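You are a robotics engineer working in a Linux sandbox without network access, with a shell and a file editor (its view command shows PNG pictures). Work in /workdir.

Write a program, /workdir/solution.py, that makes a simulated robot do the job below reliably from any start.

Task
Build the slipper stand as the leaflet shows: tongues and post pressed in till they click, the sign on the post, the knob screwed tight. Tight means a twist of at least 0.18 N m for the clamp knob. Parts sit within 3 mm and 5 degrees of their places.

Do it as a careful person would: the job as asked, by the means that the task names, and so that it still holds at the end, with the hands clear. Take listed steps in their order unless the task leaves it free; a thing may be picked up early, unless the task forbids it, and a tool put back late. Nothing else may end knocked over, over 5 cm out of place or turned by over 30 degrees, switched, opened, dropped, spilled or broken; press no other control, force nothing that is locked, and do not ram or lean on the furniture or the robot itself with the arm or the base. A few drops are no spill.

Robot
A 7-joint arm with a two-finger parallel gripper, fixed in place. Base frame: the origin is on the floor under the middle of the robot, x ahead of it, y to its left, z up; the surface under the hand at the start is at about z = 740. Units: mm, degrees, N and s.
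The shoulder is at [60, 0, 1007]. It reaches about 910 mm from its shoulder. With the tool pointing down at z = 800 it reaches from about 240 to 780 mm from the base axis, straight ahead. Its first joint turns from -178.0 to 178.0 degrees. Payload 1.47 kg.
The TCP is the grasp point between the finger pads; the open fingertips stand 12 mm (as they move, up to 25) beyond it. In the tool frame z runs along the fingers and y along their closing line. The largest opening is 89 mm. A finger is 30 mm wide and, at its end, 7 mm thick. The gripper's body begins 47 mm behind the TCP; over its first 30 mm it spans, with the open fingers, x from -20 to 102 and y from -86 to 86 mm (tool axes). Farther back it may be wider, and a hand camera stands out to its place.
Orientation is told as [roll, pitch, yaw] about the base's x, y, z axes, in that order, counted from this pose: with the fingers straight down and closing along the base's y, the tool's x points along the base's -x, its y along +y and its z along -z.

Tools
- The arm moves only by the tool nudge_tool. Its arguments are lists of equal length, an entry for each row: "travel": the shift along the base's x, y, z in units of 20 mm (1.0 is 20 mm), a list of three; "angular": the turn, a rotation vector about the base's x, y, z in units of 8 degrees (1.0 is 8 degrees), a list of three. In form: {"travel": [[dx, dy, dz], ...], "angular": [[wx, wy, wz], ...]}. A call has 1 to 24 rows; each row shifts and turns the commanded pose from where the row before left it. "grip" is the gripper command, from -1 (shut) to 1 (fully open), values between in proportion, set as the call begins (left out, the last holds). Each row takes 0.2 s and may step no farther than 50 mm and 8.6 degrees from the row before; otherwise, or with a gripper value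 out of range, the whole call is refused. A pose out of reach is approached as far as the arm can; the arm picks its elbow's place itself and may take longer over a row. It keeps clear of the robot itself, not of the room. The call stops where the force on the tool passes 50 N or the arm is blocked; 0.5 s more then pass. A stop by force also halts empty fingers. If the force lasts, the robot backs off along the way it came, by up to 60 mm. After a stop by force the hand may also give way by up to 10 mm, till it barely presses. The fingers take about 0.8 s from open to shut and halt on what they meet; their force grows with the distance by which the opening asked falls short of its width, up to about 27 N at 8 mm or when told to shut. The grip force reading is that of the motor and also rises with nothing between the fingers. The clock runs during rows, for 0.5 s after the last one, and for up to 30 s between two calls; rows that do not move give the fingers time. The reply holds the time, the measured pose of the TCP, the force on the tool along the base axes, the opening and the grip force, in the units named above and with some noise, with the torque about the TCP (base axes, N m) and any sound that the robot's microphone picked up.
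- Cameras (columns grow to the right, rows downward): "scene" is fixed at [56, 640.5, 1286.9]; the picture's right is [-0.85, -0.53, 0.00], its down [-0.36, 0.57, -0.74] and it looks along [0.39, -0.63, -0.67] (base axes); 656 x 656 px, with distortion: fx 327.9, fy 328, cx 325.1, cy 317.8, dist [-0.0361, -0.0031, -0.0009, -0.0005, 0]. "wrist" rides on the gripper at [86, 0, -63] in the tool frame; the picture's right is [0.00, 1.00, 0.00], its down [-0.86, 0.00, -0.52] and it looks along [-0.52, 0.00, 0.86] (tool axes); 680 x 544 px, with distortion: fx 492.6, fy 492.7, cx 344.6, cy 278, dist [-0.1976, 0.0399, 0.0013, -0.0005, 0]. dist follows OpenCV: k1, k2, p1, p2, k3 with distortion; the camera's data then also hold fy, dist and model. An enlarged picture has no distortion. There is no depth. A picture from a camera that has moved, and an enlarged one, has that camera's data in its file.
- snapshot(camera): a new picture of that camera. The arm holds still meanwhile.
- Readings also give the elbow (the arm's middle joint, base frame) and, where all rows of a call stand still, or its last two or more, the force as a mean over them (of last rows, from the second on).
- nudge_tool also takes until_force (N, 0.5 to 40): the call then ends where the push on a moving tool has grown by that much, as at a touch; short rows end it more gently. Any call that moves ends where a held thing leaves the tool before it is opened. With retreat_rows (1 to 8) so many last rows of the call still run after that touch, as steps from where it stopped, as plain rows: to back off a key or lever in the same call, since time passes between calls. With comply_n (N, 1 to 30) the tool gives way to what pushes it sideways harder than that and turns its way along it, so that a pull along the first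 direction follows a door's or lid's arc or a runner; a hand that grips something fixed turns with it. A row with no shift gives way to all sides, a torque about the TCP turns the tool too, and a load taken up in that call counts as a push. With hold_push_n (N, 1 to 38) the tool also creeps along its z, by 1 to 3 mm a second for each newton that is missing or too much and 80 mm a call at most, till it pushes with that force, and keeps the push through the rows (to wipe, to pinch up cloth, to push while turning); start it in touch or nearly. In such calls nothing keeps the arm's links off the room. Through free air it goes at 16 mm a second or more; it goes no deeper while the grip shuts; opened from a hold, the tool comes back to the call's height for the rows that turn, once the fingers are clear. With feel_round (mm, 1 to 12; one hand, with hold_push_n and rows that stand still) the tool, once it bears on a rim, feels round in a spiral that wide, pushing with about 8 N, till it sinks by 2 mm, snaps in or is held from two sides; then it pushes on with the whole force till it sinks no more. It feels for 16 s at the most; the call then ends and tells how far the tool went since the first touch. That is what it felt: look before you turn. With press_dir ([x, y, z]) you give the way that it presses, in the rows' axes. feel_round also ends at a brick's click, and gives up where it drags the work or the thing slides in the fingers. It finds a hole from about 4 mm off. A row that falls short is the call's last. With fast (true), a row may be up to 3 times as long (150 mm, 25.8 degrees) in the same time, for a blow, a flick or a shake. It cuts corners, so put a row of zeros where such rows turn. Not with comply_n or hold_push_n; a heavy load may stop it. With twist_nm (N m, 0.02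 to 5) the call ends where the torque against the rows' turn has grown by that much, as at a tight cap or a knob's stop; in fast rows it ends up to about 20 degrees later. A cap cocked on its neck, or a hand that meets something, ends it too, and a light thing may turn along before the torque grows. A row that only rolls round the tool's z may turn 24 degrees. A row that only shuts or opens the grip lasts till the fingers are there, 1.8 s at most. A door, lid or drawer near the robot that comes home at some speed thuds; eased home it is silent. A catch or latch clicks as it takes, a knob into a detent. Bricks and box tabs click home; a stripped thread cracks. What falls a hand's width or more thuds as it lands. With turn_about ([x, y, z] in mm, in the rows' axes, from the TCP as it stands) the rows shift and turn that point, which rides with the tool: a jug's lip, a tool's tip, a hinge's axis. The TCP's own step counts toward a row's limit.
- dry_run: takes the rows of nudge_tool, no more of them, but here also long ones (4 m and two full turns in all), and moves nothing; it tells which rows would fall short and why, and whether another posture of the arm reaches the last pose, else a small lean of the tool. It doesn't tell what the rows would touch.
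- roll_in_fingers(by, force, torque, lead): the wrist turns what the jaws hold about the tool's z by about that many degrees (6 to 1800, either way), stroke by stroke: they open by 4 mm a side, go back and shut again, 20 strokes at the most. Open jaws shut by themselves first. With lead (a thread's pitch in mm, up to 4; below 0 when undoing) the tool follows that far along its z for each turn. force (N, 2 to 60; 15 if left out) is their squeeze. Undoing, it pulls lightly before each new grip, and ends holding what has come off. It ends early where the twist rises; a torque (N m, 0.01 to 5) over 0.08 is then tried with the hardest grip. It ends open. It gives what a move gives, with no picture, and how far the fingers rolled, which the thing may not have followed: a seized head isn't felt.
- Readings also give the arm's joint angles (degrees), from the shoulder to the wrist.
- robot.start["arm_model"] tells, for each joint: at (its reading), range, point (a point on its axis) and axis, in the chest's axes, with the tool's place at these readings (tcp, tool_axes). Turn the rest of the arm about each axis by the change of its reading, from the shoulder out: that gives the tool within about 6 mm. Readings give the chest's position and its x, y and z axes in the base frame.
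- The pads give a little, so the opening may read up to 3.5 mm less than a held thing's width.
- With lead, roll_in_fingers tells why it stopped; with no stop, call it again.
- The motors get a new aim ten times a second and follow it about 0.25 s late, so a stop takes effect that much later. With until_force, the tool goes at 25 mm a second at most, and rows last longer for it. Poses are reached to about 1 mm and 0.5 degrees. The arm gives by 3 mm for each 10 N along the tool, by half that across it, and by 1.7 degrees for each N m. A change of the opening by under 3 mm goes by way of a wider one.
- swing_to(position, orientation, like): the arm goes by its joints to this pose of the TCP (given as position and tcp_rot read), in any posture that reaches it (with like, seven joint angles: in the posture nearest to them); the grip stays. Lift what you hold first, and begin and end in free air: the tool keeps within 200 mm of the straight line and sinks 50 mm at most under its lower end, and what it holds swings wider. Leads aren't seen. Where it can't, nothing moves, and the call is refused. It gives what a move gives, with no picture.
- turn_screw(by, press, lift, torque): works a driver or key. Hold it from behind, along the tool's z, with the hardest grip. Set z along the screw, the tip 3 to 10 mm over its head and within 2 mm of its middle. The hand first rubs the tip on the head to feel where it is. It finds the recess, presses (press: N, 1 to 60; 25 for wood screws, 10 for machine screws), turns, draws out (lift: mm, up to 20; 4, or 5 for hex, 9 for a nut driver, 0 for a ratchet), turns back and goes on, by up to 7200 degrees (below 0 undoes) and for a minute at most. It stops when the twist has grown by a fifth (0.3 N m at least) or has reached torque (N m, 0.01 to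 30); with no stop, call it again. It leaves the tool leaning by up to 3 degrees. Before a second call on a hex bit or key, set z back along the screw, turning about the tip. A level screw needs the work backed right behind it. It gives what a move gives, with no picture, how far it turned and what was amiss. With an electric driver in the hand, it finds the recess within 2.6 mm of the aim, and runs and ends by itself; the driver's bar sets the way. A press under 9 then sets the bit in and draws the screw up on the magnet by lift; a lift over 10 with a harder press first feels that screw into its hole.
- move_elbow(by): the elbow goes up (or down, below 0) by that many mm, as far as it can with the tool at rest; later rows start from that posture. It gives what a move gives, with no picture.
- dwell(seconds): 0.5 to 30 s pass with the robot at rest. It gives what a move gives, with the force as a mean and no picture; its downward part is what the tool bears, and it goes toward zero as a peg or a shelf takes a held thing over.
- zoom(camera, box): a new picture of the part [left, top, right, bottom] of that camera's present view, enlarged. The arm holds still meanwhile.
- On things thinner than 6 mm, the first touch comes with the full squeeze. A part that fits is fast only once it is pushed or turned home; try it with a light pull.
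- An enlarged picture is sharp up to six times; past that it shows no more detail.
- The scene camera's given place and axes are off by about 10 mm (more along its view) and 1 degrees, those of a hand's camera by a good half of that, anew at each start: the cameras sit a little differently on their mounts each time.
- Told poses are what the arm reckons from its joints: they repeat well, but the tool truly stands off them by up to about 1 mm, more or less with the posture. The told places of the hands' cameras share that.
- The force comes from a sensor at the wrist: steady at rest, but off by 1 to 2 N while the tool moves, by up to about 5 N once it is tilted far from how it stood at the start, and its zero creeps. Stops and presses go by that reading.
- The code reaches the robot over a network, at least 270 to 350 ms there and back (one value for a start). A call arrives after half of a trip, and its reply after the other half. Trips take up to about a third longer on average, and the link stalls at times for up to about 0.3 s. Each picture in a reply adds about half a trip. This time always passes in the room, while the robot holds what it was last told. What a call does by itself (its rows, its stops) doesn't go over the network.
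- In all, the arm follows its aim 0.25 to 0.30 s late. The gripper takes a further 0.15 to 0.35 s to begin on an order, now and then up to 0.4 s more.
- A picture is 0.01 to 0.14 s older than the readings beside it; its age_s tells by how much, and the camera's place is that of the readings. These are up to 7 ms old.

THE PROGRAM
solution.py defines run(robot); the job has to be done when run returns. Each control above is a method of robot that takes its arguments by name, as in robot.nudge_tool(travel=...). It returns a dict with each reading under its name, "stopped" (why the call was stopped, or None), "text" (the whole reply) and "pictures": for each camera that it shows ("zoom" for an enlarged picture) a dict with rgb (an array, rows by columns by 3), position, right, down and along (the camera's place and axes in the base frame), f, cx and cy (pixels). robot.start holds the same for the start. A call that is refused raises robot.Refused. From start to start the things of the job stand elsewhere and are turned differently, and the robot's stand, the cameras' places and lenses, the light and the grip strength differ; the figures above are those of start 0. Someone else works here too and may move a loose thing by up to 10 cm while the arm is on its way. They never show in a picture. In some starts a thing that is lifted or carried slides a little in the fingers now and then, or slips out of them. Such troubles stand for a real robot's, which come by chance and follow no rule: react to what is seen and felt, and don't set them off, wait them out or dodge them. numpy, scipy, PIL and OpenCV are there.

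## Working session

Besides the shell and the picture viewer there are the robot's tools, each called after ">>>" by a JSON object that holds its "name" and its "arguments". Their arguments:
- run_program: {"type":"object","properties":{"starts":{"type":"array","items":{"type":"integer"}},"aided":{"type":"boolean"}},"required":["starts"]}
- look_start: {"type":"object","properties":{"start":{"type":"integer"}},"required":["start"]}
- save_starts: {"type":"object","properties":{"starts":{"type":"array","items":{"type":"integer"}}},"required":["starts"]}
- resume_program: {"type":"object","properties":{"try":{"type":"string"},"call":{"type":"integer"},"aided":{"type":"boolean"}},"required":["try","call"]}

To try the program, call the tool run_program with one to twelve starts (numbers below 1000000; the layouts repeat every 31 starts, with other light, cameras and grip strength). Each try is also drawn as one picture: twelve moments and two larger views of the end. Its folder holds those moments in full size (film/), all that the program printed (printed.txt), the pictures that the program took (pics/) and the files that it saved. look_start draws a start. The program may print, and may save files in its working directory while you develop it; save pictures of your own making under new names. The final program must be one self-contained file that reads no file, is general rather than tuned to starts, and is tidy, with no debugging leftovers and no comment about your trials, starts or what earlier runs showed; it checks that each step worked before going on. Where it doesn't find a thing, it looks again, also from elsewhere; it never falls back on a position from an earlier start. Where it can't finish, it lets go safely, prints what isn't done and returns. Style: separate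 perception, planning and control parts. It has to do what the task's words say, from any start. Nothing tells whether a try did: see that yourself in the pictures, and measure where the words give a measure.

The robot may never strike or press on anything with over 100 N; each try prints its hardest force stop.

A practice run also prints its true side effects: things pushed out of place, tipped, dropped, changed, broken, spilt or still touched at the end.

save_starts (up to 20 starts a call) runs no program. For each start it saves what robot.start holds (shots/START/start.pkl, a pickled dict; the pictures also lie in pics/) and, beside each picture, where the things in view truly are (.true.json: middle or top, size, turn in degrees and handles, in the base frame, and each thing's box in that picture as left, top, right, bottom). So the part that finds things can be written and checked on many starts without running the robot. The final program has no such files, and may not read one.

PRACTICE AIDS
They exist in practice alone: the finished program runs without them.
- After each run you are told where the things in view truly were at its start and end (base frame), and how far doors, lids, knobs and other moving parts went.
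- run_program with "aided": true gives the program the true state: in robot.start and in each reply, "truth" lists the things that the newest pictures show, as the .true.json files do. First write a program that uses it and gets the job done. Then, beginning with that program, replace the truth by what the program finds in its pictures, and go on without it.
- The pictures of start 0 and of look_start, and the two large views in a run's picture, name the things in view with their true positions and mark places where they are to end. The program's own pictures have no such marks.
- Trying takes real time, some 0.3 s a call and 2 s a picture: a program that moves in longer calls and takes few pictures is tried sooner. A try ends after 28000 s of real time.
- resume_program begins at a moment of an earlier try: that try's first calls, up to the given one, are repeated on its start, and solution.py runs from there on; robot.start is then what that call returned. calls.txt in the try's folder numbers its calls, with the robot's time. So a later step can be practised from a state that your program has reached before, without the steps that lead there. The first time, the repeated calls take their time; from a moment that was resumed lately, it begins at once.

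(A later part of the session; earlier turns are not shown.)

View /workdir/pics/a.png

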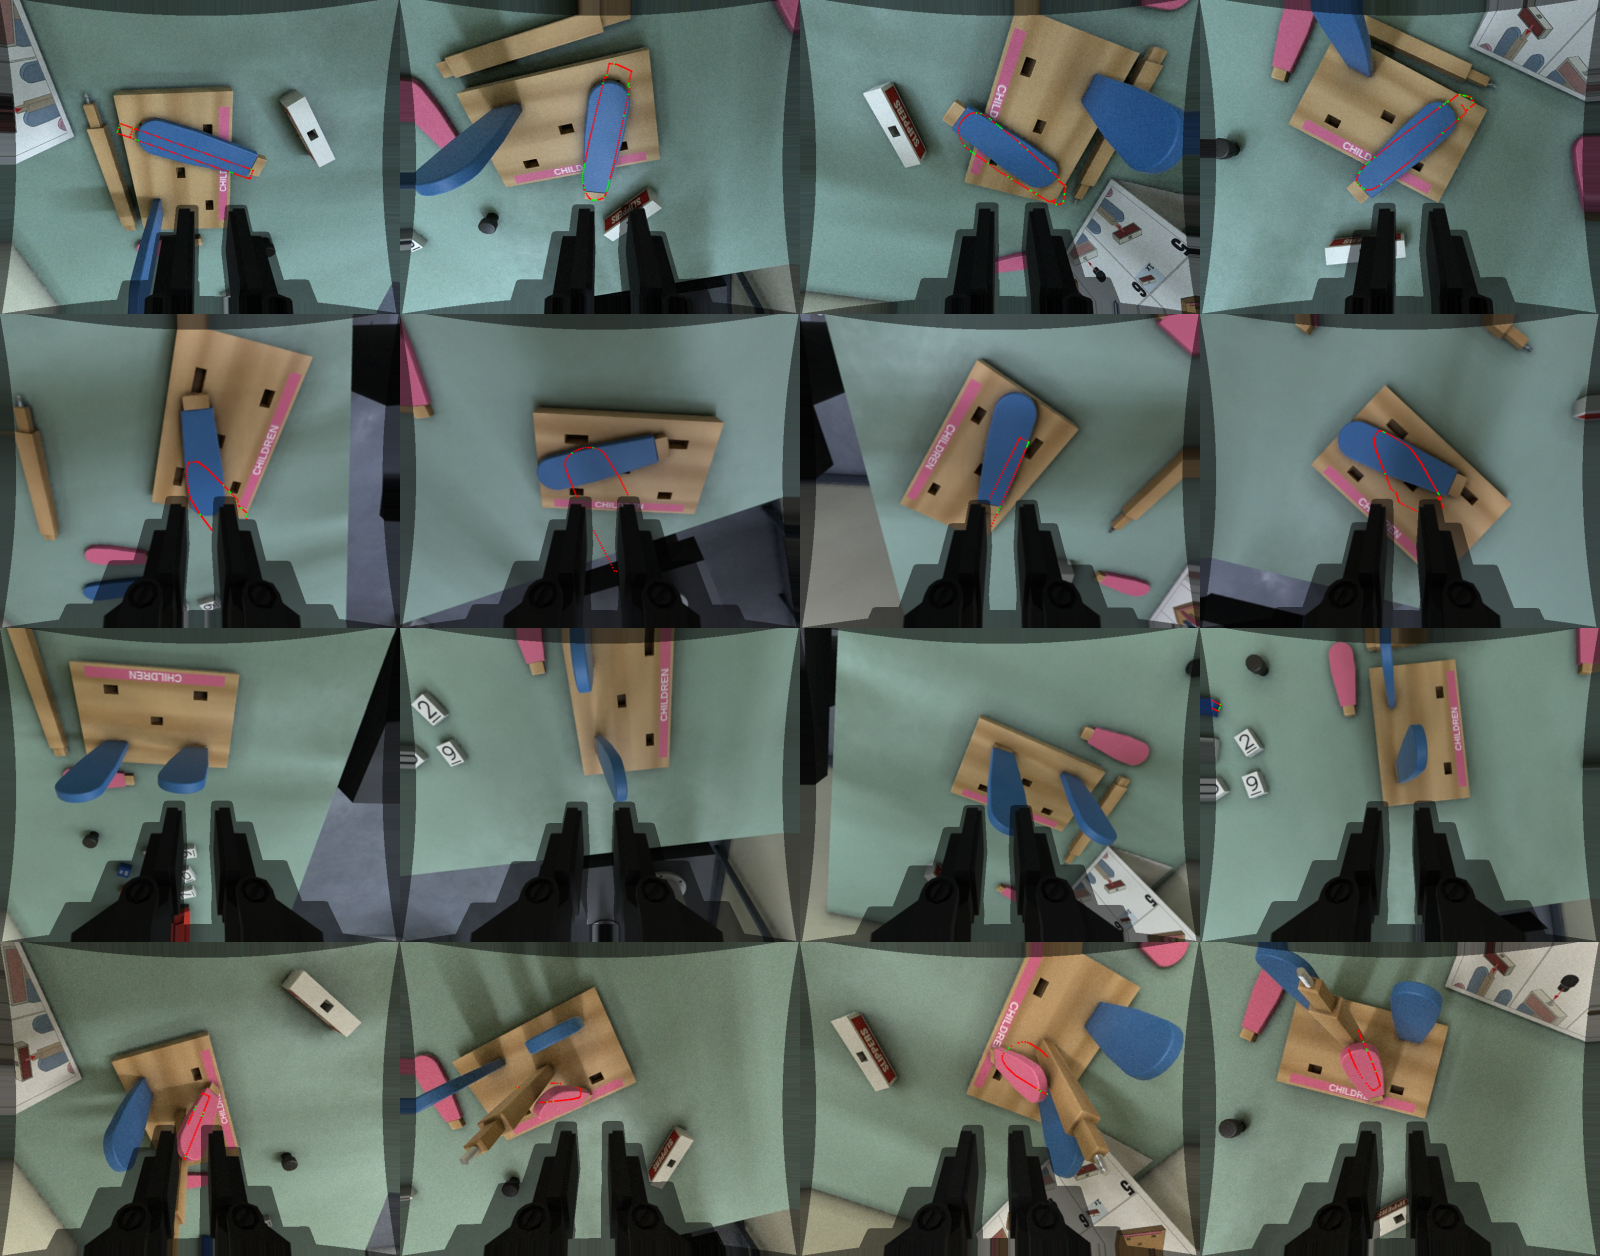

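```bash
cd /workdir; ls; wc -l src/*; cat build.sh; cat src/10_models*
```

```text
build.sh
dev
pics
runs
shots
solution.py
src
start0
   252 src/10_models.py
   563 src/20_perception.py
   125 src/30_world.py
   453 src/40_planning.py
   118 src/50_control.py
   610 src/60_job.py
  2121 total
#!/bin/bash
cd /workdir; python3 - "$@" <<'PY'
import glob,sys
parts=[open(f).read().strip('\n') for f in sorted(glob.glob('src/*.py'))+sys.argv[1:]]
open('solution.py','w').write('\n\n\n'.join(parts)+'\n')
PY
"""Builds the slipper stand: long tongues, post, short tongues, sign, clamp knob.

Perception  finds the parts by colour in the hand camera's pictures and fits their outlines.
Planning    chooses grips, spots for regripping and clear paths over a height map of the table.
Control     moves the arm and the fingers.
The job     takes the leaflet's steps in order and checks each one.

Units are mm, degrees and N. A pose is a 4 x 4 matrix in the robot's base frame.
"""
import collections
import contextlib
import copy
import functools
import itertools

import cv2
import numpy as np
from scipy.spatial import ConvexHull
from scipy.spatial.transform import Rotation, Slerp


# ======================================================================================
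# Geometry and the shapes of the kit
# ======================================================================================

X, Y, Z = np.eye(3)
UP = Z
PAINTS = TABLE, WHITE, WOOD, PINK, BLUE, RED, OTHER, GREY, DARK = range(9)


def make_pose(axes=np.eye(3), origin=(0, 0, 0)):
    pose = np.eye(4)
    pose[:3, :3], pose[:3, 3] = axes, origin
    return pose


def shift(x=0.0, y=0.0, z=0.0):
    return make_pose(origin=(x, y, z))


def turn(axis, angle):
    return make_pose(Rotation.from_euler(axis, angle, degrees=True).as_matrix())


def twist(step, about=np.zeros(3)):
    """The motion that turns by step[3:] (radians) about a point, then shifts by step[:3]."""
    axes = Rotation.from_rotvec(step[3:]).as_matrix()
    return make_pose(axes, about - axes @ about + step[:3])


def inverse(pose):
    return make_pose(pose[:3, :3].T, -pose[:3, :3].T @ pose[:3, 3])


def transform(pose, points):
    return np.asarray(points, float) @ pose[:3, :3].T + pose[:3, 3]


def unit(vectors):
    return vectors / (np.linalg.norm(vectors, axis=-1, keepdims=True) + 1e-12)


def bearing(vector):
    return np.degrees(np.arctan2(vector[1], vector[0]))


def gap(one, other, point=(0, 0, 0)):
    """How far a point moves, and by what angle, from one pose to another."""
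    angle = Rotation.from_matrix(one[:3, :3].T @ other[:3, :3]).magnitude()
    return np.linalg.norm(transform(one, point) - transform(other, point)), np.degrees(angle)


def nearest_axis(direction):
    best = np.abs(direction).argmax()
    return np.eye(3)[best] * np.sign(direction[best])


def box(x, y, z):
    """Corners of a box; a side is given as its two ends or as a size centred on zero."""
    sides = [side if np.ndim(side) else (-side / 2, side / 2) for side in (x, y, z)]
    return np.array(list(itertools.product(*sides)), float)


def prism(radius, z, sides):
    angles = (np.arange(sides) + 0.5) * 2 * np.pi / sides
    return np.array([[radius * np.cos(a), radius * np.sin(a), h] for a in angles for h in z])


def spread(start, end, spacing):
    """Evenly spaced points along a line, clear of its ends."""
    count = max(1, int(np.linalg.norm(end - start) / spacing))
    return start + np.outer((np.arange(count) + 0.5) / count, end - start)


class Solid:
    """A convex piece with points along its edges and the two face normals at each."""

    def __init__(self, corners, paints=(), bevel=0.0, spacing=3.0):
        self.corners, self.paints, self.bevel = corners, paints, bevel
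        hull = ConvexHull(corners)
        self.planes = np.unique(hull.equations.round(6), axis=0)
        rows = []
        for face, neighbours in enumerate(hull.neighbors):
            for other in neighbours[neighbours > face]:
                normals = hull.equations[[face, other], :3]
                if normals[0] @ normals[1] < 0.9999:
                    start, end = corners[np.intersect1d(hull.simplices[face], hull.simplices[other])]
                    rows += [[point, unit(end - start), *normals] for point in spread(start, end, spacing)]
        self.edges = np.array(rows)

    def outline(self, eye):
        """Points of the silhouette as seen from eye, with their outward normals."""
        point, along, left, right = self.edges.transpose(1, 0, 2)
        sight = eye - point
        keep = (sight * left).sum(1) * (sight * right).sum(1) < 0
        corner = ((left + right) / (1 + (left * right).sum(1))[:, None])[keep]
        out = unit(np.cross(along[keep], sight[keep]))
        jut = (out * corner).sum(1, keepdims=True)
        out = out * np.sign(jut)
        return point[keep] - self.bevel * (np.abs(jut) - 1) * out, along[keep], out

    def crossings(self, eye, points, margin=0.0):
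        """Where the rays from eye to points enter and leave this piece, grown by margin; 1 is at the points."""
        at_eye = self.planes[:, :3] @ eye + self.planes[:, 3] - margin
        slope = (points - eye) @ self.planes[:, :3].T
        crossing = -at_eye / np.where(np.abs(slope) < 1e-9, 1e-9, slope)
        return np.where(slope < 0, crossing, 0).max(1), np.where(slope >= 0, crossing, np.inf).min(1)

    def hides(self, eye, points, margin):
        enters, leaves = self.crossings(eye, points, margin)
        return enters < np.minimum(leaves, 1)


class Mark:
    """A rectangle on a face that looks along +z or +-y: a socket's mouth or a label."""

    def __init__(self, centre, size, normal, paints):
        self.paints, self.normal = paints, np.array(normal, float)
        first = np.array([1.0, 0.0, 0.0])
        second = np.cross(self.normal, first)
        self.corners = np.array([np.add(centre, a * first * size[0] / 2 + b * second * size[1] / 2)
                                 for a, b in ((-1, -1), (1, -1), (1, 1), (-1, 1))])
        rows = []
        for start, end in zip(self.corners, np.roll(self.corners, -1, axis=0)):
            along = unit(end - start)
            rows += [[point, along, np.cross(along, self.normal)]
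                     for point in spread(start + along, end - along, 2.0 if max(size) < 50 else 4.0)]
        self.edges = np.array(rows)

    def outline(self, eye):
        sight = unit(eye - self.corners.mean(0))
        return self.edges[:len(self.edges) if sight @ self.normal > 0.2 else 0].transpose(1, 0, 2)


class Shape:
    """A part. Its x runs across it and its z points up once it is mounted.

    It looks alike when turned about z by period. Its rests are the ways to lay it down: the first is the
    one it is mounted from, and each of the others is a step away from an earlier one.
    """

    def __init__(self, name, solids, rests, marks=(), period=180):
        self.name, self.solids, self.marks = name, solids, marks
        self.paints = solids[0].paints
        self.corners = np.vstack([solid.corners for solid in solids])
        self.size = np.ptp(self.corners, axis=0)
        self.middle = self.corners.min(0) + self.size / 2
        self.skin = np.vstack([self.corners] + [solid.edges[::3, 0] for solid in solids])
        self.rests, self.alike = rests, [turn('z', angle) for angle in range(0, 360, period)]


def tongue_shape(name, paint, length, width, tenon):
    radius, foot = width / 2, tenon / 2 + 4
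    half = [(foot, TENON), (radius, TENON + 0.55 * (length - TENON))]
    half += [(radius * np.cos(a), length - radius + radius * np.sin(a)) for a in np.radians(range(0, 91, 15))]
    blade = np.unique(np.round([[side * x, y, z] for x, z in half for side in (-1, 1) for y in (-6, 6)], 6), axis=0)
    solids = [Solid(blade, (paint,), 1.2), Solid(box(tenon, 12, (0, TENON)), (WOOD,), 1.2, 2.0)]
    return Shape(name, solids, rests=(FLAT, *TOPPLING, ON_EDGE))


TENON = 16.0
UPRIGHT, INVERTED, FLAT, ON_EDGE = np.eye(4), turn('x', 180), turn('x', -90), turn('y', 90)
TOPPLING = [FLAT @ turn('z', lean) for lean in (38, -38)]

LONG_SOCKETS = [(-66.0, 42.0), (66.0, 42.0)]
SHORT_SOCKETS = [(-66.0, -42.0), (66.0, -42.0)]
BASE = Shape('base', [Solid(box(240, 150, (-26, 0)), (WOOD, PINK), 1.2, 5.0)], rests=(UPRIGHT,), marks=[
    Mark((0, -64, 0), (200, 14), UP, (PINK, WHITE)),
    Mark((0, 0, -0.5), (18.8, 12.8), UP, (DARK,)),
    *[Mark((x, y, -0.5), (30.8, 12.8), UP, (DARK,)) for x, y in LONG_SOCKETS],
    *[Mark((x, y, -0.5), (20.8, 12.8), UP, (DARK,)) for x, y in SHORT_SOCKETS]])
LONG = tongue_shape('long tongue', BLUE, 181.0, 52.0, 30.0)
SHORT = tongue_shape('short tongue', PINK, 131.0, 44.0, 20.0)
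POST = Shape('post', rests=(FLAT, *TOPPLING, ON_EDGE), solids=[
    Solid(box(24, 18, (TENON, 206)), (WOOD,), 1.2),
    Solid(box(18, 12, (0, TENON)), (WOOD,), 1.2, 2.0),
    Solid(box(14, 10, (206, 239)), (WOOD,), 0.3, 2.0),
    Solid(prism(2.9, (239, 253), 12))])
SIGN = Shape('sign', rests=(UPRIGHT, ON_EDGE, FLAT, INVERTED),
             solids=[Solid(box(110, 24, (0, 36)), (WHITE, GREY, RED, PINK), 1.0)],
             marks=[Mark((0, 0, 35.5), (15, 11), UP, (DARK,)), Mark((0, 0, 0.5), (15, 11), -UP, (DARK,))])
KNOB = Shape('knob', rests=(UPRIGHT, FLAT, INVERTED), period=30, solids=[
    Solid(np.vstack([prism(15.4, (15.5, 26.5), 12), prism(13.9, (14, 28), 12)]), (DARK, GREY), 0.0, 2.0),
    Solid(prism(11.0, (0, 14), 24), (DARK, GREY), 1.2, 2.0)])

ORDER, PLUGS = (LONG, LONG, POST, SHORT, SHORT, SIGN, KNOB), (LONG, POST, SHORT)
SIGN_ON_POST, KNOB_ON_POST = shift(z=206), shift(z=242)
SEATS = [shift(x, y, -TENON) for x, y in (*LONG_SOCKETS, (0, 0), *SHORT_SOCKETS)]
SEATS += [SEATS[2] @ SIGN_ON_POST, SEATS[2] @ KNOB_ON_POST]
THREAD_LENGTH, THREAD_PITCH, TIGHT = 6.0, 1.0, 0.25


def resting(shape, rest, level):
    """The shape in one of its rests, its middle over the origin and its length along x."""
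    spans = np.ptp(transform(rest, shape.corners), axis=0)
    pose = turn('z', 90 if spans[1] > spans[0] + 5 else 0) @ rest
    middle = transform(pose, shape.middle)
    return shift(-middle[0], -middle[1], level - transform(pose, shape.corners)[:, 2].min()) @ pose


def laid_flat(shape, pose, level):
    """The pose that a part settles into when it is let go at this pose."""
    down = max((turned[:3, :3] @ nearest_axis(-turned[2, :3]) for turned in pose @ np.array(shape.alike)), key=lambda d: -d[2])
    pose = twist(np.r_[0, 0, 0, Rotation.align_vectors([-UP], [down])[0].as_rotvec()], transform(pose, shape.middle)) @ pose
    return shift(z=level - transform(pose, shape.corners)[:, 2].min()) @ pose


# ======================================================================================
# The hand
# ======================================================================================

FULL_OPENING = 88.8
CAMERA_IN_TOOL = make_pose(np.column_stack([[0, 1, 0], [-0.8557, 0, -0.5175], [-0.5175, 0, 0.8557]]), (86, 0, -63))


def fingertip(opening):
    """How far the fingertips stand beyond the TCP: they swing out as they shut."""
    return np.sqrt(55.0 ** 2 - (opening / 2 - 9) ** 2) - 29.9


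def finger_boxes(opening):
    """Both fingers, from tip to knuckle, as boxes in the tool frame."""
    steps = [(30, 0, 7, 0, 16), (30, 0, 14, 16, 36), (28, -1, 23, 36, 52), (16, 5, 34, 48, 62), (14, 10, 43, 60, 92)]
    tip, half = fingertip(opening), opening / 2
    return [box(width, (side * (half + inner), side * (half + outer)), (tip - high, tip - low))
            for side in (-1, 1) for width, inner, outer, low, high in steps]


def palm_boxes():
    """The gripper's body, the box on its back and the camera with its bracket."""
    return [box(44, 100, (-75, -47)), box(60, 108, (-110, -75)), box(78, 108, (-155, -110)),
            box((-60, -30), 42, (-130, -78)), box((72, 112), 32, (-92, -52)), box((35, 85), 14, (-128, -82))]
```

```bash
cd /workdir; cat src/20_perception*
```

```text
# ======================================================================================
# Perception
# ======================================================================================

# Each paint as (log red/green, log blue/green), counted from the table's own colour.
TINTS = [(TABLE, (0.0, 0.0)), (WHITE, (0.18, 0.03)), (WOOD, (0.36, -0.21)), (WOOD, (0.39, -0.31)),
         (WOOD, (0.55, -0.5)), (PINK, (0.84, 0.3)), (PINK, (0.55, 0.2)), (BLUE, (-0.1, 0.34)), (BLUE, (-0.33, 0.45)),
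         (BLUE, (-0.5, 0.5)), (RED, (1.35, 0.05)), (RED, (0.8, -0.05)), (WHITE, (0.11, 0.22)), (OTHER, (-0.35, 0.95)),
         (OTHER, (0.9, -0.9)), (OTHER, (0.3, -1.0)), (OTHER, (-0.7, -0.3))]

# How far a fit may stray, in mm along and degrees about the axes that it is given.
ON_TABLE = (10, 10, 0.05, 0.02, 0.02, 10)
FREELY = (10, 10, 10, 10, 10, 10)
IN_HAND = (5, 0.5, 5, 1.5, 6, 1.5)
ARM_ERROR = (0.7, 0.7, 0.7, 0.12, 0.12, 0.12)


def tint_of(image):
    smooth = cv2.GaussianBlur(image, (0, 0), 1.2) + 2
    return np.log(smooth[..., [0, 2]] / smooth[..., 1:2]), smooth.mean(2)


def sample(image, at, how=cv2.INTER_LINEAR):
    at = at.astype(np.float32)
    return cv2.remap(image, at[..., 0], at[..., 1], how)


def disc(radius):
    size = 2 * int(round(radius)) + 1
    return cv2.getStructuringElement(cv2.MORPH_ELLIPSE, (size, size))


def grow(mask, radius):
    return cv2.dilate(mask.astype(np.uint8), disc(radius)) > 0


class Camera:
    """What is learnt about the hand camera in this run: its true seat and the table's colour."""

    def __init__(self):
        self.mount = np.eye(4)
        self.table_tint = None

    @property
    def calibrated(self):
        return not np.allclose(self.mount, np.eye(4))

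    def learn_colours(self, pictures):
        tints = np.vstack([tint_of(p['rgb'].astype(np.float32))[0][::3, ::3].reshape(-1, 2) for p in pictures])
        counts, reds, blues = np.histogram2d(*tints.T, bins=80, range=[[-0.8, 0.8]] * 2)
        red, blue = np.unravel_index(cv2.GaussianBlur(counts, (0, 0), 1).argmax(), counts.shape)
        near = np.linalg.norm(tints - (reds[red] + 0.01, blues[blue] + 0.01), axis=1) < 0.08
        self.table_tint = np.median(tints[near], axis=0).astype(np.float32)


class View:
    """A picture without its distortion, each pixel labelled with its paint."""

    def __init__(self, camera, picture, tool, opening):
        self.camera, self.tool, self.opening = camera, tool, opening
        axes = np.column_stack([picture['right'], picture['down'], picture['along']])
        self.told = make_pose(Rotation.from_matrix(axes).as_matrix(), picture['position'])
        self.focal = picture['f']
        self._undistort(picture)
        self._label()
        self.mask_fingers()

    def mask_fingers(self):
        fingers = self.mask([transform(self.tool, corners) for corners in finger_boxes(self.opening)])
        self.usable = self.inside & ~grow(fingers, 7 if self.camera.calibrated else 45)

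    def mask_load(self, things):
        self.usable &= ~self.cover(things, 25)
        return self

    def _undistort(self, picture):
        height, width = picture['rgb'].shape[:2]
        lens = np.array([[picture['f'], 0, picture['cx']], [0, picture.get('fy', picture['f']), picture['cy']], [0, 0, 1]])
        self.centre = np.array([picture['cx'] + 70, picture['cy'] + 50])
        ideal = np.array([[self.focal, 0, self.centre[0]], [0, self.focal, self.centre[1]], [0, 0, 1]])
        dist = np.array(picture.get('dist', np.zeros(5)), float)
        x, y = cv2.initUndistortRectifyMap(lens, dist, None, ideal, (width + 140, height + 100), cv2.CV_32FC1)
        self.image = cv2.remap(picture['rgb'], x, y, cv2.INTER_CUBIC, borderMode=cv2.BORDER_REPLICATE).astype(np.float32)
        self.inside = (x > 2) & (x < width - 3) & (y > 2) & (y < height - 3)

    def _label(self):
        tint, light = tint_of(self.image)
        tint -= self.camera.table_tint
        distances = np.array([(tint[..., 0] - a) ** 2 + (tint[..., 1] - b) ** 2 for _, (a, b) in TINTS])
        self.labels = np.array([paint for paint, _ in TINTS], np.uint8)[distances.argmin(0)]
        table = light[(self.labels == TABLE) & self.inside]
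        self.level = np.percentile(table if len(table) > 5000 else light[self.inside], 60)
        limit = np.array([0.33, 0.48, 0.38, 0.25, 0.2, 0.15, 0.4])[self.labels]
        self.labels[(self.labels == WHITE) & (light < 0.9 * self.level)] = GREY
        self.labels[light < limit * self.level] = DARK

    @property
    def pose(self):
        return self.told @ self.camera.mount

    @property
    def eye(self):
        return self.pose[:3, 3]

    def project(self, points):
        """Pixels of points, and their depths."""
        seen = transform(inverse(self.pose), points)
        depth = np.maximum(seen[..., 2], 1.0)
        return self.focal * seen[..., :2] / depth[..., None] + self.centre, depth

    def rays(self, pixels):
        return np.column_stack([(pixels - self.centre) / self.focal, np.ones(len(pixels))]) @ self.pose[:3, :3].T

    def on_level(self, pixels, z):
        rays = self.rays(pixels)
        return self.eye + rays * ((z - self.eye[2]) / np.minimum(rays[:, 2], -0.05))[:, None]

    def shows(self, points):
        pixels, depth = self.project(points)
        return (sample(self.usable.view(np.uint8), pixels[None], cv2.INTER_NEAREST)[0] > 0) & (depth > 20)

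    def mask(self, hulls):
        """The pixels covered by convex bodies, each given by its corners."""
        canvas = np.zeros(self.labels.shape, np.uint8)
        for corners in hulls:
            pixels, depth = self.project(corners)
            if (depth > 10).sum() > 2:
                outline = cv2.convexHull((np.clip(pixels[depth > 10], -2e4, 2e4) * 8).astype(np.int32))
                cv2.fillConvexPoly(canvas, outline, 1, shift=3)
        return canvas > 0

    def cover(self, things, margin=0):
        """The pixels covered by (shape, pose) pairs, grown by margin pixels."""
        return grow(self.mask([transform(pose, solid.corners) for shape, pose in things for solid in shape.solids]), margin)

    def paints(self, paints):
        return cv2.LUT(self.labels, np.isin(np.arange(256), paints).astype(np.uint8)) > 0

    def depths(self, shape, pose):
        """How far away a shape's surface is at each pixel; infinite beside it."""
        depths, back = np.full(self.labels.shape, np.inf, np.float32), inverse(pose)
        for solid in shape.solids:
            rows, columns = np.nonzero(self.mask([transform(pose, solid.corners)]))
            ahead = transform(back, self.eye + self.rays(np.column_stack([columns, rows])))
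            depths[rows, columns] = np.minimum(depths[rows, columns], solid.crossings(transform(back, self.eye), ahead)[0])
        return depths


class Backdrop:
    """What the known things account for in a view: their depths, and which pixels they leave fresh."""

    def __init__(self, view, things):
        self.view, self.things = view, []
        self.depths = np.full(view.labels.shape, np.inf, np.float32)
        self.fresh, self.outlines = view.usable.copy(), np.zeros_like(view.usable)
        for thing in things:
            self.add(*thing)

    def add(self, shape, pose):
        view = self.view
        self.things.append((shape, pose))
        self.depths = np.minimum(self.depths, view.depths(shape, pose))
        for piece in (*shape.solids, *shape.marks):
            mask = view.mask([transform(pose, piece.corners)])
            if mask.any():
                wider = grow(mask, 4)
                self.fresh &= ~(wider & view.paints((WOOD,) if piece in BASE.solids else (*piece.paints, DARK, GREY)))
                self.outlines |= wider & grow(~mask, 4)


class Edges:
    """A shape's visible outline in one view, matched to the nearest likely edges of the picture."""

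    def __init__(self, view, shape, pose, others, reach):
        self.view = view
        self._visible_outline(shape, pose, others)
        if len(self.points):
            self._search(reach)
        else:
            self.offset = self.scale = self.found = np.zeros(0)

    def _visible_outline(self, shape, pose, others):
        eye = transform(inverse(pose), self.view.eye)
        rows, paints, self.total = [], [], 0
        for piece in [*shape.solids, *shape.marks]:
            if not piece.paints:
                continue
            point, along, out = piece.outline(eye)
            keep = np.ones(len(point), bool)
            if piece in shape.solids:
                for solid in shape.solids:
                    if solid is not piece:
                        beyond = 40 * unit(point - eye) * (shape is KNOB)
                        keep &= ~solid.hides(eye, point + 0.5 * out + beyond, 0.3)
            self.total += keep.sum()
            rows.append(np.stack([point, point + along, point + out], axis=1)[keep])
            paints.append(np.tile(np.isin(PAINTS, piece.paints), (keep.sum(), 1)))
        rows, paints = transform(pose, np.vstack(rows)), np.vstack(paints)
        keep = self.view.shows(rows[:, 0]) if len(rows) else np.zeros(0, bool)
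        for other, place in others:
            back = inverse(place)
            for solid in other.solids:
                keep &= ~solid.hides(transform(back, self.view.eye), transform(back, rows[:, 0]), 1.5)
        pixels, depth = self.view.project(rows[keep])
        self.points, self.paints, self.pixels = rows[keep, 0], paints[keep], pixels[:, 0]
        self.scale = self.view.focal / depth[:, 0]
        self.tangent = unit(pixels[:, 1] - pixels[:, 0])
        normal = self.tangent[:, ::-1] * (1, -1)
        self.normal = normal * np.sign(((pixels[:, 2] - pixels[:, 0]) * normal).sum(1, keepdims=True))

    def _search(self, reach):
        """Along each normal, the sharpest step that has the piece's paint on its inner side."""
        limit = np.maximum(reach * self.scale, 2.0)
        half = int(2 * min(limit.max(), 70)) + 7
        steps = np.arange(-half, half + 1) / 2
        line = self.pixels[:, None] + self.normal[:, None] * steps[:, None]
        colour = sum(sample(self.view.image, line + self.tangent[:, None] * side) for side in (-2, -1, 0, 1, 2)) / 5
        contrast = np.linalg.norm(colour[:, 8:-4] - colour[:, 4:-8], axis=2) / self.view.level
        rows = np.arange(len(line))
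        painted = self.paints[rows[:, None], sample(self.view.labels, line, cv2.INTER_NEAREST)].astype(float)
        usable = sample(self.view.usable.view(np.uint8), line, cv2.INTER_NEAREST) > 0
        inside, outside = (painted[:, :-12] + painted[:, 2:-10]) / 2, (painted[:, 12:] + painted[:, 10:-2]) / 2
        steps = steps[6:-6]
        merit = np.sqrt(contrast) * (0.2 + inside * (1 - 0.7 * outside)) * np.exp(-0.5 * (steps / limit[:, None]) ** 2)
        peak = (contrast[:, 1:-1] >= contrast[:, 2:]) & (contrast[:, 1:-1] > contrast[:, :-2])
        merit = (merit * usable[:, 6:-6] * (np.abs(steps) <= limit[:, None]))[:, 1:-1] * peak
        best = merit.argmax(1) + 1
        before, top, after = (contrast[rows, best + k] for k in (-1, 0, 1))
        self.offset = steps[best] + 0.25 * np.clip((after - before) / (2 * top - before - after + 1e-9), -1, 1)
        self.found = (merit.max(1) > 0) * np.clip((top - 0.04) / 0.08, 0, 1)

    def gradient(self):
        """How each offset answers to a shift of its point in the base frame."""
        slant = (self.normal * (self.pixels - self.view.centre)).sum(1, keepdims=True) / self.view.focal
        return np.hstack([self.normal, -slant]) * self.scale[:, None] @ self.view.pose[:3, :3].T

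    def jacobian(self, about):
        gradient = self.gradient()
        return np.hstack([gradient, np.cross(self.points - about, gradient)])

    def weights(self, reach):
        """Robust weights, eased because neighbouring points share their errors."""
        width = np.maximum(0.35 * reach * self.scale, 0.7)
        return self.found / (1 + (self.offset / width) ** 2) ** 2 / (0.25 + (0.25 * self.scale) ** 2) / 6

    def agreeing(self):
        return ((np.abs(self.offset) < np.maximum(0.7 * self.scale, 1.2)) * self.found).sum()


class Fit:
    """A pose with how well the pictures bear it out."""

    def __init__(self, pose, edges):
        self.pose = pose
        count = sum(len(e.points) for e in edges)
        self.seen = count / max(1, sum(e.total for e in edges))
        self.agreement = sum(e.agreeing() for e in edges) / max(count, 12)


def stiffness(freedom, axes):
    both = np.kron(np.eye(2), axes)
    return both @ np.diag(np.r_[freedom[:3], np.radians(freedom[3:])] ** -2.0) @ both.T


def narrowing(reach):
    """Search ranges that shrink from reach down to a millimetre."""
    return np.geomspace(reach, 1.0, 3 + int(2 * np.log2(reach)))


def fit_pose(shape, guess, views, freedom, others=(), reach=5.0, axes=np.eye(3), about=None):
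    """Moves a shape from its guessed pose till its outline lies on the edges in the views."""
    about = transform(guess, shape.middle) if about is None else about
    prior, step = stiffness(freedom, axes), np.zeros(6)
    for span in narrowing(reach):
        system, target = prior.copy(), -prior @ step
        for view in views:
            edges = Edges(view, shape, twist(step, about) @ guess, others, span)
            if len(edges.points):
                jacobian = edges.jacobian(about + step[:3])
                weighted = jacobian.T * edges.weights(span)
                system += weighted @ jacobian
                target += weighted @ edges.offset
        step += np.linalg.solve(system, target)
    pose = twist(step, about) @ guess
    return Fit(pose, [Edges(view, shape, pose, others, 1.5) for view in views])


def calibrate(camera, base, views):
    """Finds the camera's seat on the hand together with the base's pose, from views near and far.

    Each view may be off by the arm's own small error. Returns the pose and how many views bore it out.
    """
    prior = np.zeros((12, 12))
    prior[:6, :6] = stiffness((20, 20, 5, 0.02, 0.02, 20), np.eye(3))
    prior[6:, 6:] = stiffness((6, 6, 9, 0.7, 0.7, 0.7), np.eye(3))
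    step, about = np.zeros(12), base[:3, 3]
    camera.mount = np.eye(4)
    for reach in (12.0, 4.0, 2.0):
        system, target, good = prior.copy(), -prior @ step, 0
        pose = twist(step[:6], about) @ base
        for view in views:
            rough = fit_pose(BASE, pose, [view], (10, 10, 6, 0.5, 0.5, 3), reach=reach)
            if rough.seen < 0.2 or rough.agreement < 0.7:
                continue
            edges = Edges(view, BASE, rough.pose, (), 1.2)
            drift = transform(pose @ inverse(rough.pose), edges.points) - edges.points
            on_arm = -edges.jacobian(view.eye) @ np.kron(np.eye(2), view.pose[:3, :3])
            jacobian = np.column_stack([on_arm, edges.jacobian(about), on_arm, edges.offset - (edges.gradient() * drift).sum(1)])
            normal = jacobian.T * edges.weights(1.2) @ jacobian
            normal = normal[6:, 6:] - normal[6:, :6] @ np.linalg.solve(normal[:6, :6] + stiffness(ARM_ERROR, np.eye(3)), normal[:6, 6:])
            system, target, good = system + normal[:12, :12], target + normal[:12, 12], good + 1
        step += np.linalg.solve(system, target)
        camera.mount = twist(step[6:])
    for view in views:
        view.mask_fingers()
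    return twist(step[:6], about) @ base, good


def overlap(backdrop, shape, pose):
    """How well a shape matches the patch of its paint that it lies on (1 is perfect), and how much of it shows."""
    view = backdrop.view
    depths = view.depths(shape, pose)
    body = np.isfinite(depths)
    showing = body & view.usable & ~grow(body & (backdrop.depths < depths - 2), 2)
    painted = np.zeros_like(body)
    for solid in shape.solids:
        painted |= view.mask([transform(pose, solid.corners)]) & view.paints(solid.paints or PAINTS[1:])
    for mark in shape.marks:
        painted |= view.mask([transform(pose, mark.corners)]) & (view.labels != TABLE)
    scale = view.focal / np.linalg.norm(transform(pose, shape.middle) - view.eye)
    rim = (cv2.distanceTransform((~body).astype(np.uint8), cv2.DIST_L2, 3) < 6 * scale) & ~body
    spill = rim & backdrop.fresh & view.paints(shape.paints)
    in_frame = np.mean(np.abs(view.project(transform(pose, shape.skin))[0] / view.centre - 1).max(1) < 1)
    return (painted & showing).sum() / max(1, (showing | spill).sum()), in_frame * showing.sum() / max(1, body.sum())


def paint_match(backdrops, shape, pose):
    """The overlap in several views, each weighted by how much of the shape it shows; None if they hardly do."""
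    matches, shares = np.transpose([overlap(backdrop, shape, pose) for backdrop in backdrops])
    return np.average(matches, weights=shares ** 2) if shares.max() > 0.25 else None


def patches(backdrop, paints):
    """The outlines of the fresh patches of these paints."""
    mask = (backdrop.view.paints(paints) & backdrop.fresh).astype(np.uint8)
    mask = cv2.morphologyEx(cv2.morphologyEx(mask, cv2.MORPH_OPEN, disc(1)), cv2.MORPH_CLOSE, disc(2))
    mask = cv2.morphologyEx(mask, cv2.MORPH_OPEN, disc(3))
    contours = cv2.findContours(mask, cv2.RETR_EXTERNAL, cv2.CHAIN_APPROX_NONE)[0]
    return [contour[:, 0].astype(float) for contour in contours if len(contour) > 30]


def footprint(points):
    """Centre, length, width and bearing of the least rectangle round some points."""
    centre, (length, width), angle = cv2.minAreaRect(points[:, :2].astype(np.float32))
    return (np.array(centre), length, width, angle) if length >= width else (np.array(centre), width, length, angle + 90)


def find_base(views, level):
    """A rough pose for the base: where its plan, a wooden board with a pink strip, best matches the views."""
    cell, corner, top = 4.0, np.array([100.0, -800.0]), level + BASE.size[2]
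    grid = np.dstack([*(np.indices((230, 400)) * cell + corner[:, None, None]), np.full((230, 400), top)])
    votes = np.zeros((3, 230, 400), np.float32)
    for view in views:
        pixels, depth = view.project(grid)
        seen = sample(np.where(view.usable, view.labels, OTHER).astype(np.uint8) + 1, pixels, cv2.INTER_NEAREST)
        votes += [(seen == paint + 1) & (depth > 20) for paint in (TABLE, WOOD, PINK)]
    table, wood, pink = votes / np.maximum(votes.sum(0), 1)
    around = np.moveaxis(np.indices((85, 85)) - 42, 0, -1) * cell
    best = (0.45, None)
    for heading in range(0, 360, 4):
        x, y = np.moveaxis(around @ turn('z', heading)[:2, :2], -1, 0)
        strip, board = (np.abs(x) < 100) & (np.abs(y + 64) < 7), (np.abs(x) < 120) & (np.abs(y) < 75)
        rim = (np.abs(x) < 135) & (np.abs(y) < 90) & ~board
        match = sum(cv2.filter2D(image, -1, (weight * zone / zone.sum()).astype(np.float32), borderType=cv2.BORDER_CONSTANT)
                    for image, zone, weight in ((wood - table, board & ~strip, 0.6), (table - wood, rim, 0.25), (pink, strip, 0.25)))
        if match.max() > best[0]:
            place = np.array(np.unravel_index(match.argmax(), match.shape)) * cell + corner
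            best = (match.max(), shift(*place, top) @ turn('z', heading))
    return best[1]


def part_guesses(backdrop, shape, level):
    """Poses for a part in its usual rest, from patches that look about as large as it would there."""
    view, lying = backdrop.view, resting(shape, shape.rests[0], level)
    z = transform(lying, shape.middle)[2]
    painted = np.vstack([solid.corners for solid in shape.solids if solid.paints == shape.paints])
    for pixels in patches(backdrop, shape.paints):
        centre, length, width, angle = footprint(view.on_level(pixels, z))
        if length > 1.5 * shape.size.max() + 30 or np.hypot(*centre) > 1100:
            continue
        for flip in (0, 15) if shape is KNOB else (0, 180):
            pose = shift(*centre) @ turn('z', angle + flip) @ lying
            model = footprint(view.on_level(view.project(transform(pose, painted))[0], z))
            if 0.75 < length / model[1] < 1.25 and 0.6 < width / model[2] < 1.5:
                yield shift(*(centre - model[0])) @ pose


def distinct(shape, poses, spacing):
    """The poses whose middles are apart from those of all earlier ones."""
    kept = []
    for pose in poses:
        if all(gap(pose, other, shape.middle)[0] > spacing for other in kept):
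            kept.append(pose)
    return kept


def detect(backdrops, shape, level):
    """All places where the views show this shape whole and in its usual rest on the table, the surest first."""
    def shows(backdrop, pose):
        return backdrop.view.shows(transform(pose, shape.corners)).all()

    poses, others = [], backdrops[0].things
    for backdrop in backdrops:
        for guess in part_guesses(backdrop, shape, level):
            fit = fit_pose(shape, guess, [backdrop.view], ON_TABLE, others, reach=7.0)
            new = all(gap(fit.pose, pose)[0] > 4 or gap(fit.pose, pose)[1] > 20 for pose in poses)
            if new and shows(backdrop, fit.pose) and fit.seen > 0.55 and fit.agreement > 0.5:
                if overlap(backdrop, shape, fit.pose)[0] > 0.65:
                    poses.append(fit.pose)
    rated = []
    for pose in poses:
        showing = [backdrop for backdrop in backdrops if shows(backdrop, pose)]
        fit = fit_pose(shape, pose, [backdrop.view for backdrop in showing], ON_TABLE, others, reach=3.0)
        rated.append(((paint_match(showing, shape, fit.pose) or 0) + 0.5 * fit.agreement, fit.pose))
    return distinct(shape, [pose for _, pose in sorted(rated, key=lambda entry: -entry[0])], 35)


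class Search:
    """Finds a part that may lie or lean in any way.

    Random poses climb towards where the part's edges fall on fresh paint and on edges of the pictures,
    and where something bears it.
    """

    def __init__(self, shape, backdrops, world):
        self.shape, self.backdrops, self.world = shape, backdrops, world
        self.ground, self.random = world.ground(), np.random.default_rng(0)
        solids = [solid for solid in shape.solids if solid.paints]
        palette = sorted({solid.paints for solid in solids})
        points = np.vstack([solid.edges[:, 0] for solid in solids]) - shape.middle
        layers = np.concatenate([[palette.index(solid.paints)] * len(solid.edges) for solid in solids])
        chosen = self.random.choice(len(points), 80, replace=False)
        self.points, self.layers = points[chosen].astype(np.float32), layers[chosen]
        self.sharp = [np.dstack([self._evidence(backdrop, paints) for paints in palette]) for backdrop in backdrops]

    @staticmethod
    def _evidence(backdrop, paints):
        view = backdrop.view
        painted = view.paints(paints)
        smooth = cv2.GaussianBlur(view.image, (0, 0), 1.2) / view.level
        slope = np.sqrt(sum(cv2.Sobel(smooth, -1, *order, scale=0.125) ** 2 for order in ((1, 0), (0, 1))).sum(2))
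        edge = np.clip(slope / 0.04 - 0.3, 0, 1) * ~backdrop.outlines
        near_fresh, near = grow(painted & backdrop.fresh, 2), grow(painted, 2)
        return np.where(near, 0.15 + 0.6 * near_fresh + 0.6 * edge, -1).astype(np.float32)

    def _blurred(self, blur):
        return [cv2.GaussianBlur(image, (0, 0), blur).reshape(image.shape) for image in self.sharp]

    def _bodies(self, turns, places):
        return self.points @ turns.transpose(0, 2, 1).astype(np.float32) + places[:, None].astype(np.float32)

    def _clearance(self, bodies):
        return (bodies[..., 2] - self.ground[self.world.index(bodies)]).min(1)

    def _score(self, turns, places, evidence):
        bodies = self._bodies(turns, places)
        total, count = 0.0, 0.7 * len(self.points)
        for backdrop, image in zip(self.backdrops, evidence):
            pixels, depth = backdrop.view.project(bodies)
            at = tuple(np.clip(pixels[..., 1 - k] + 0.5, 0, image.shape[k] - 1).astype(int) for k in (0, 1))
            showing = backdrop.view.usable[at] & (depth < backdrop.depths[at] + 4)
            total, count = total + (image[(*at, self.layers)] * showing).sum(1), count + showing.sum(1)
        clearance = self._clearance(bodies)
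        return total / count - 0.008 * np.minimum(np.abs(clearance), 15) + 0.02 * np.minimum(clearance + 3, 0)

    def _seeds(self, count):
        """Random poses that stand on the ground and cover a pixel of the part's paint."""
        random, world, spots = self.random, self.world, []
        on_table = grow(np.isin(world.cells, (world.FREE, world.HIDDEN)), 15)
        for backdrop in self.backdrops:
            view = backdrop.view
            painted = cv2.erode((view.paints(self.shape.paints) & view.usable).astype(np.uint8), disc(2)) > 0
            painted &= backdrop.fresh | (random.random(painted.shape) < 0.05)
            pixels = np.argwhere(painted)[:, ::-1]
            pixels = pixels[on_table[world.index(view.on_level(pixels, world.level))]]
            spots.append(np.hstack([np.tile(view.eye, (len(pixels), 1)), view.rays(pixels)]))
        spots = np.vstack(spots)
        if not len(spots):
            return np.zeros((0, 3, 3)), np.zeros((0, 3))
        eyes, rays = np.split(random.choice(spots, count), 2, axis=1)
        faces = Rotation.from_matrix(np.array([UPRIGHT, INVERTED, FLAT, FLAT, ON_EDGE])[random.integers(5, size=count), :3, :3])
        angles = np.column_stack([random.uniform(0, 360, count), random.exponential(18, count), random.uniform(0, 360, count)])
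        turns = (Rotation.from_euler('zxz', angles, degrees=True) * faces).as_matrix()
        bodies = self._bodies(turns, np.zeros((count, 3)))
        anchors = bodies[np.arange(count)[:, None], random.integers(len(self.points), size=(count, 2))].mean(1)
        z = world.level + random.uniform(0, 26, count) + anchors[:, 2] - bodies[..., 2].min(1)
        places = eyes + rays * ((z - eyes[:, 2]) / np.minimum(rays[:, 2], -0.05))[:, None] - anchors
        places[:, 2] -= self._clearance(self._bodies(turns, places))
        return turns, places

    def candidates(self):
        """Poses that match the views, best first, each with its score."""
        turns, places = self._seeds(30000)
        if not len(turns):
            return []
        levers = np.sqrt((self.points ** 2).sum(1).mean() - (self.points ** 2).mean(0))
        for blur, keep, strides in ((5.0, 160, np.geomspace(9, 3, 14)), (1.5, 50, np.geomspace(3, 0.4, 20))):
            evidence = self._blurred(blur)
            best = np.argsort(-self._score(turns, places, evidence))[:keep]
            turns, places = turns[best], places[best]
            for stride in strides:
                noise = self.random.normal(0, stride, (keep, 14, 6)) * (self.random.random((keep, 14, 6)) < 0.5)
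                noise[:, 0] = 0
                turns = np.repeat(turns, 14, axis=0) @ Rotation.from_rotvec(noise[..., 3:].reshape(-1, 3) / levers).as_matrix()
                places = (places[:, None] + noise[..., :3]).reshape(-1, 3)
                scores = self._score(turns, places, evidence)
                best = scores.reshape(keep, 14).argmax(1) + 14 * np.arange(keep)
                turns, places, scores = turns[best], places[best], scores[best]
        return [(scores[i], make_pose(turns[i], places[i]) @ shift(*-self.shape.middle)) for i in np.argsort(-scores)]

    def best_pose(self, hints=()):
        """The pose that the views bear out best, or None. hints are further poses worth trying."""
        shape, views, others = self.shape, [backdrop.view for backdrop in self.backdrops], self.backdrops[0].things
        guesses = []
        for _, pose in self.candidates():
            if all(unlike(shape, pose, other) for other in guesses) and len(guesses) < 6:
                guesses.append(pose)
        rated, evidence = [], self._blurred(1.0)
        for guess in [*guesses, *hints]:
            fits = [(fit_pose(shape, guess, views, FREELY, others, reach=3.0), 0.0)]
            flat = laid_flat(shape, fits[0][0].pose, self.ground[self.world.index(transform(guess, shape.middle))])
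            if np.abs(transform(flat, shape.corners) - transform(fits[0][0].pose, shape.corners)).max() < 7:
                fits.append((fit_pose(shape, flat, views, ON_TABLE, others, reach=3.0), 0.06))
            for fit, favour in fits:
                match = paint_match(self.backdrops, shape, fit.pose) or 0
                score = self._score(fit.pose[None, :3, :3], transform(fit.pose, shape.middle)[None], evidence)[0]
                if match > 0.65 and fit.agreement > 0.4:
                    rated.append((match + score + 0.5 * fit.agreement + favour, fit.pose))
        return max(rated, key=lambda entry: entry[0])[1] if rated else None


def unlike(shape, one, other):
    """Whether two poses of a part differ by more than a fit would mend."""
    corners = transform(other, shape.corners)
    return all(np.abs(transform(one @ alike, shape.corners) - corners).max() > 6 for alike in shape.alike)


def word_upright(backdrops, pose):
    """Whether the sign's word stands upright at this pose: its middle, the two Ps, is heavier at the top."""
    x, z = np.meshgrid(np.arange(-36, 36, 0.5), np.arange(6, 30, 0.5))
    verdict = 0.0
    for backdrop, side in itertools.product(backdrops, (1, -1)):
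        view, face = backdrop.view, transform(pose, np.dstack([x, np.full_like(x, side * SIGN.size[1] / 2), z]))
        facing = side * pose[:3, 1] @ unit(view.eye - face.mean((0, 1)))
        pixels, depth = view.project(face)
        if facing > 0.15 and view.shows(face.reshape(-1, 3)).all():
            showing = sample(backdrop.depths, pixels, cv2.INTER_NEAREST) > depth
            green = sample(view.image, pixels)[..., 1]
            ink = (green > np.mean(np.percentile(green, (20, 90)))) & showing
            middle, ends = ink & (np.abs(x) < 8), ink & (np.abs(x) >= 8)
            if middle.any() and ends.any():
                verdict += facing * showing[np.abs(x) < 8].mean() ** 3 * (z[middle].mean() - z[ends].mean())
    return verdict >= 0
```

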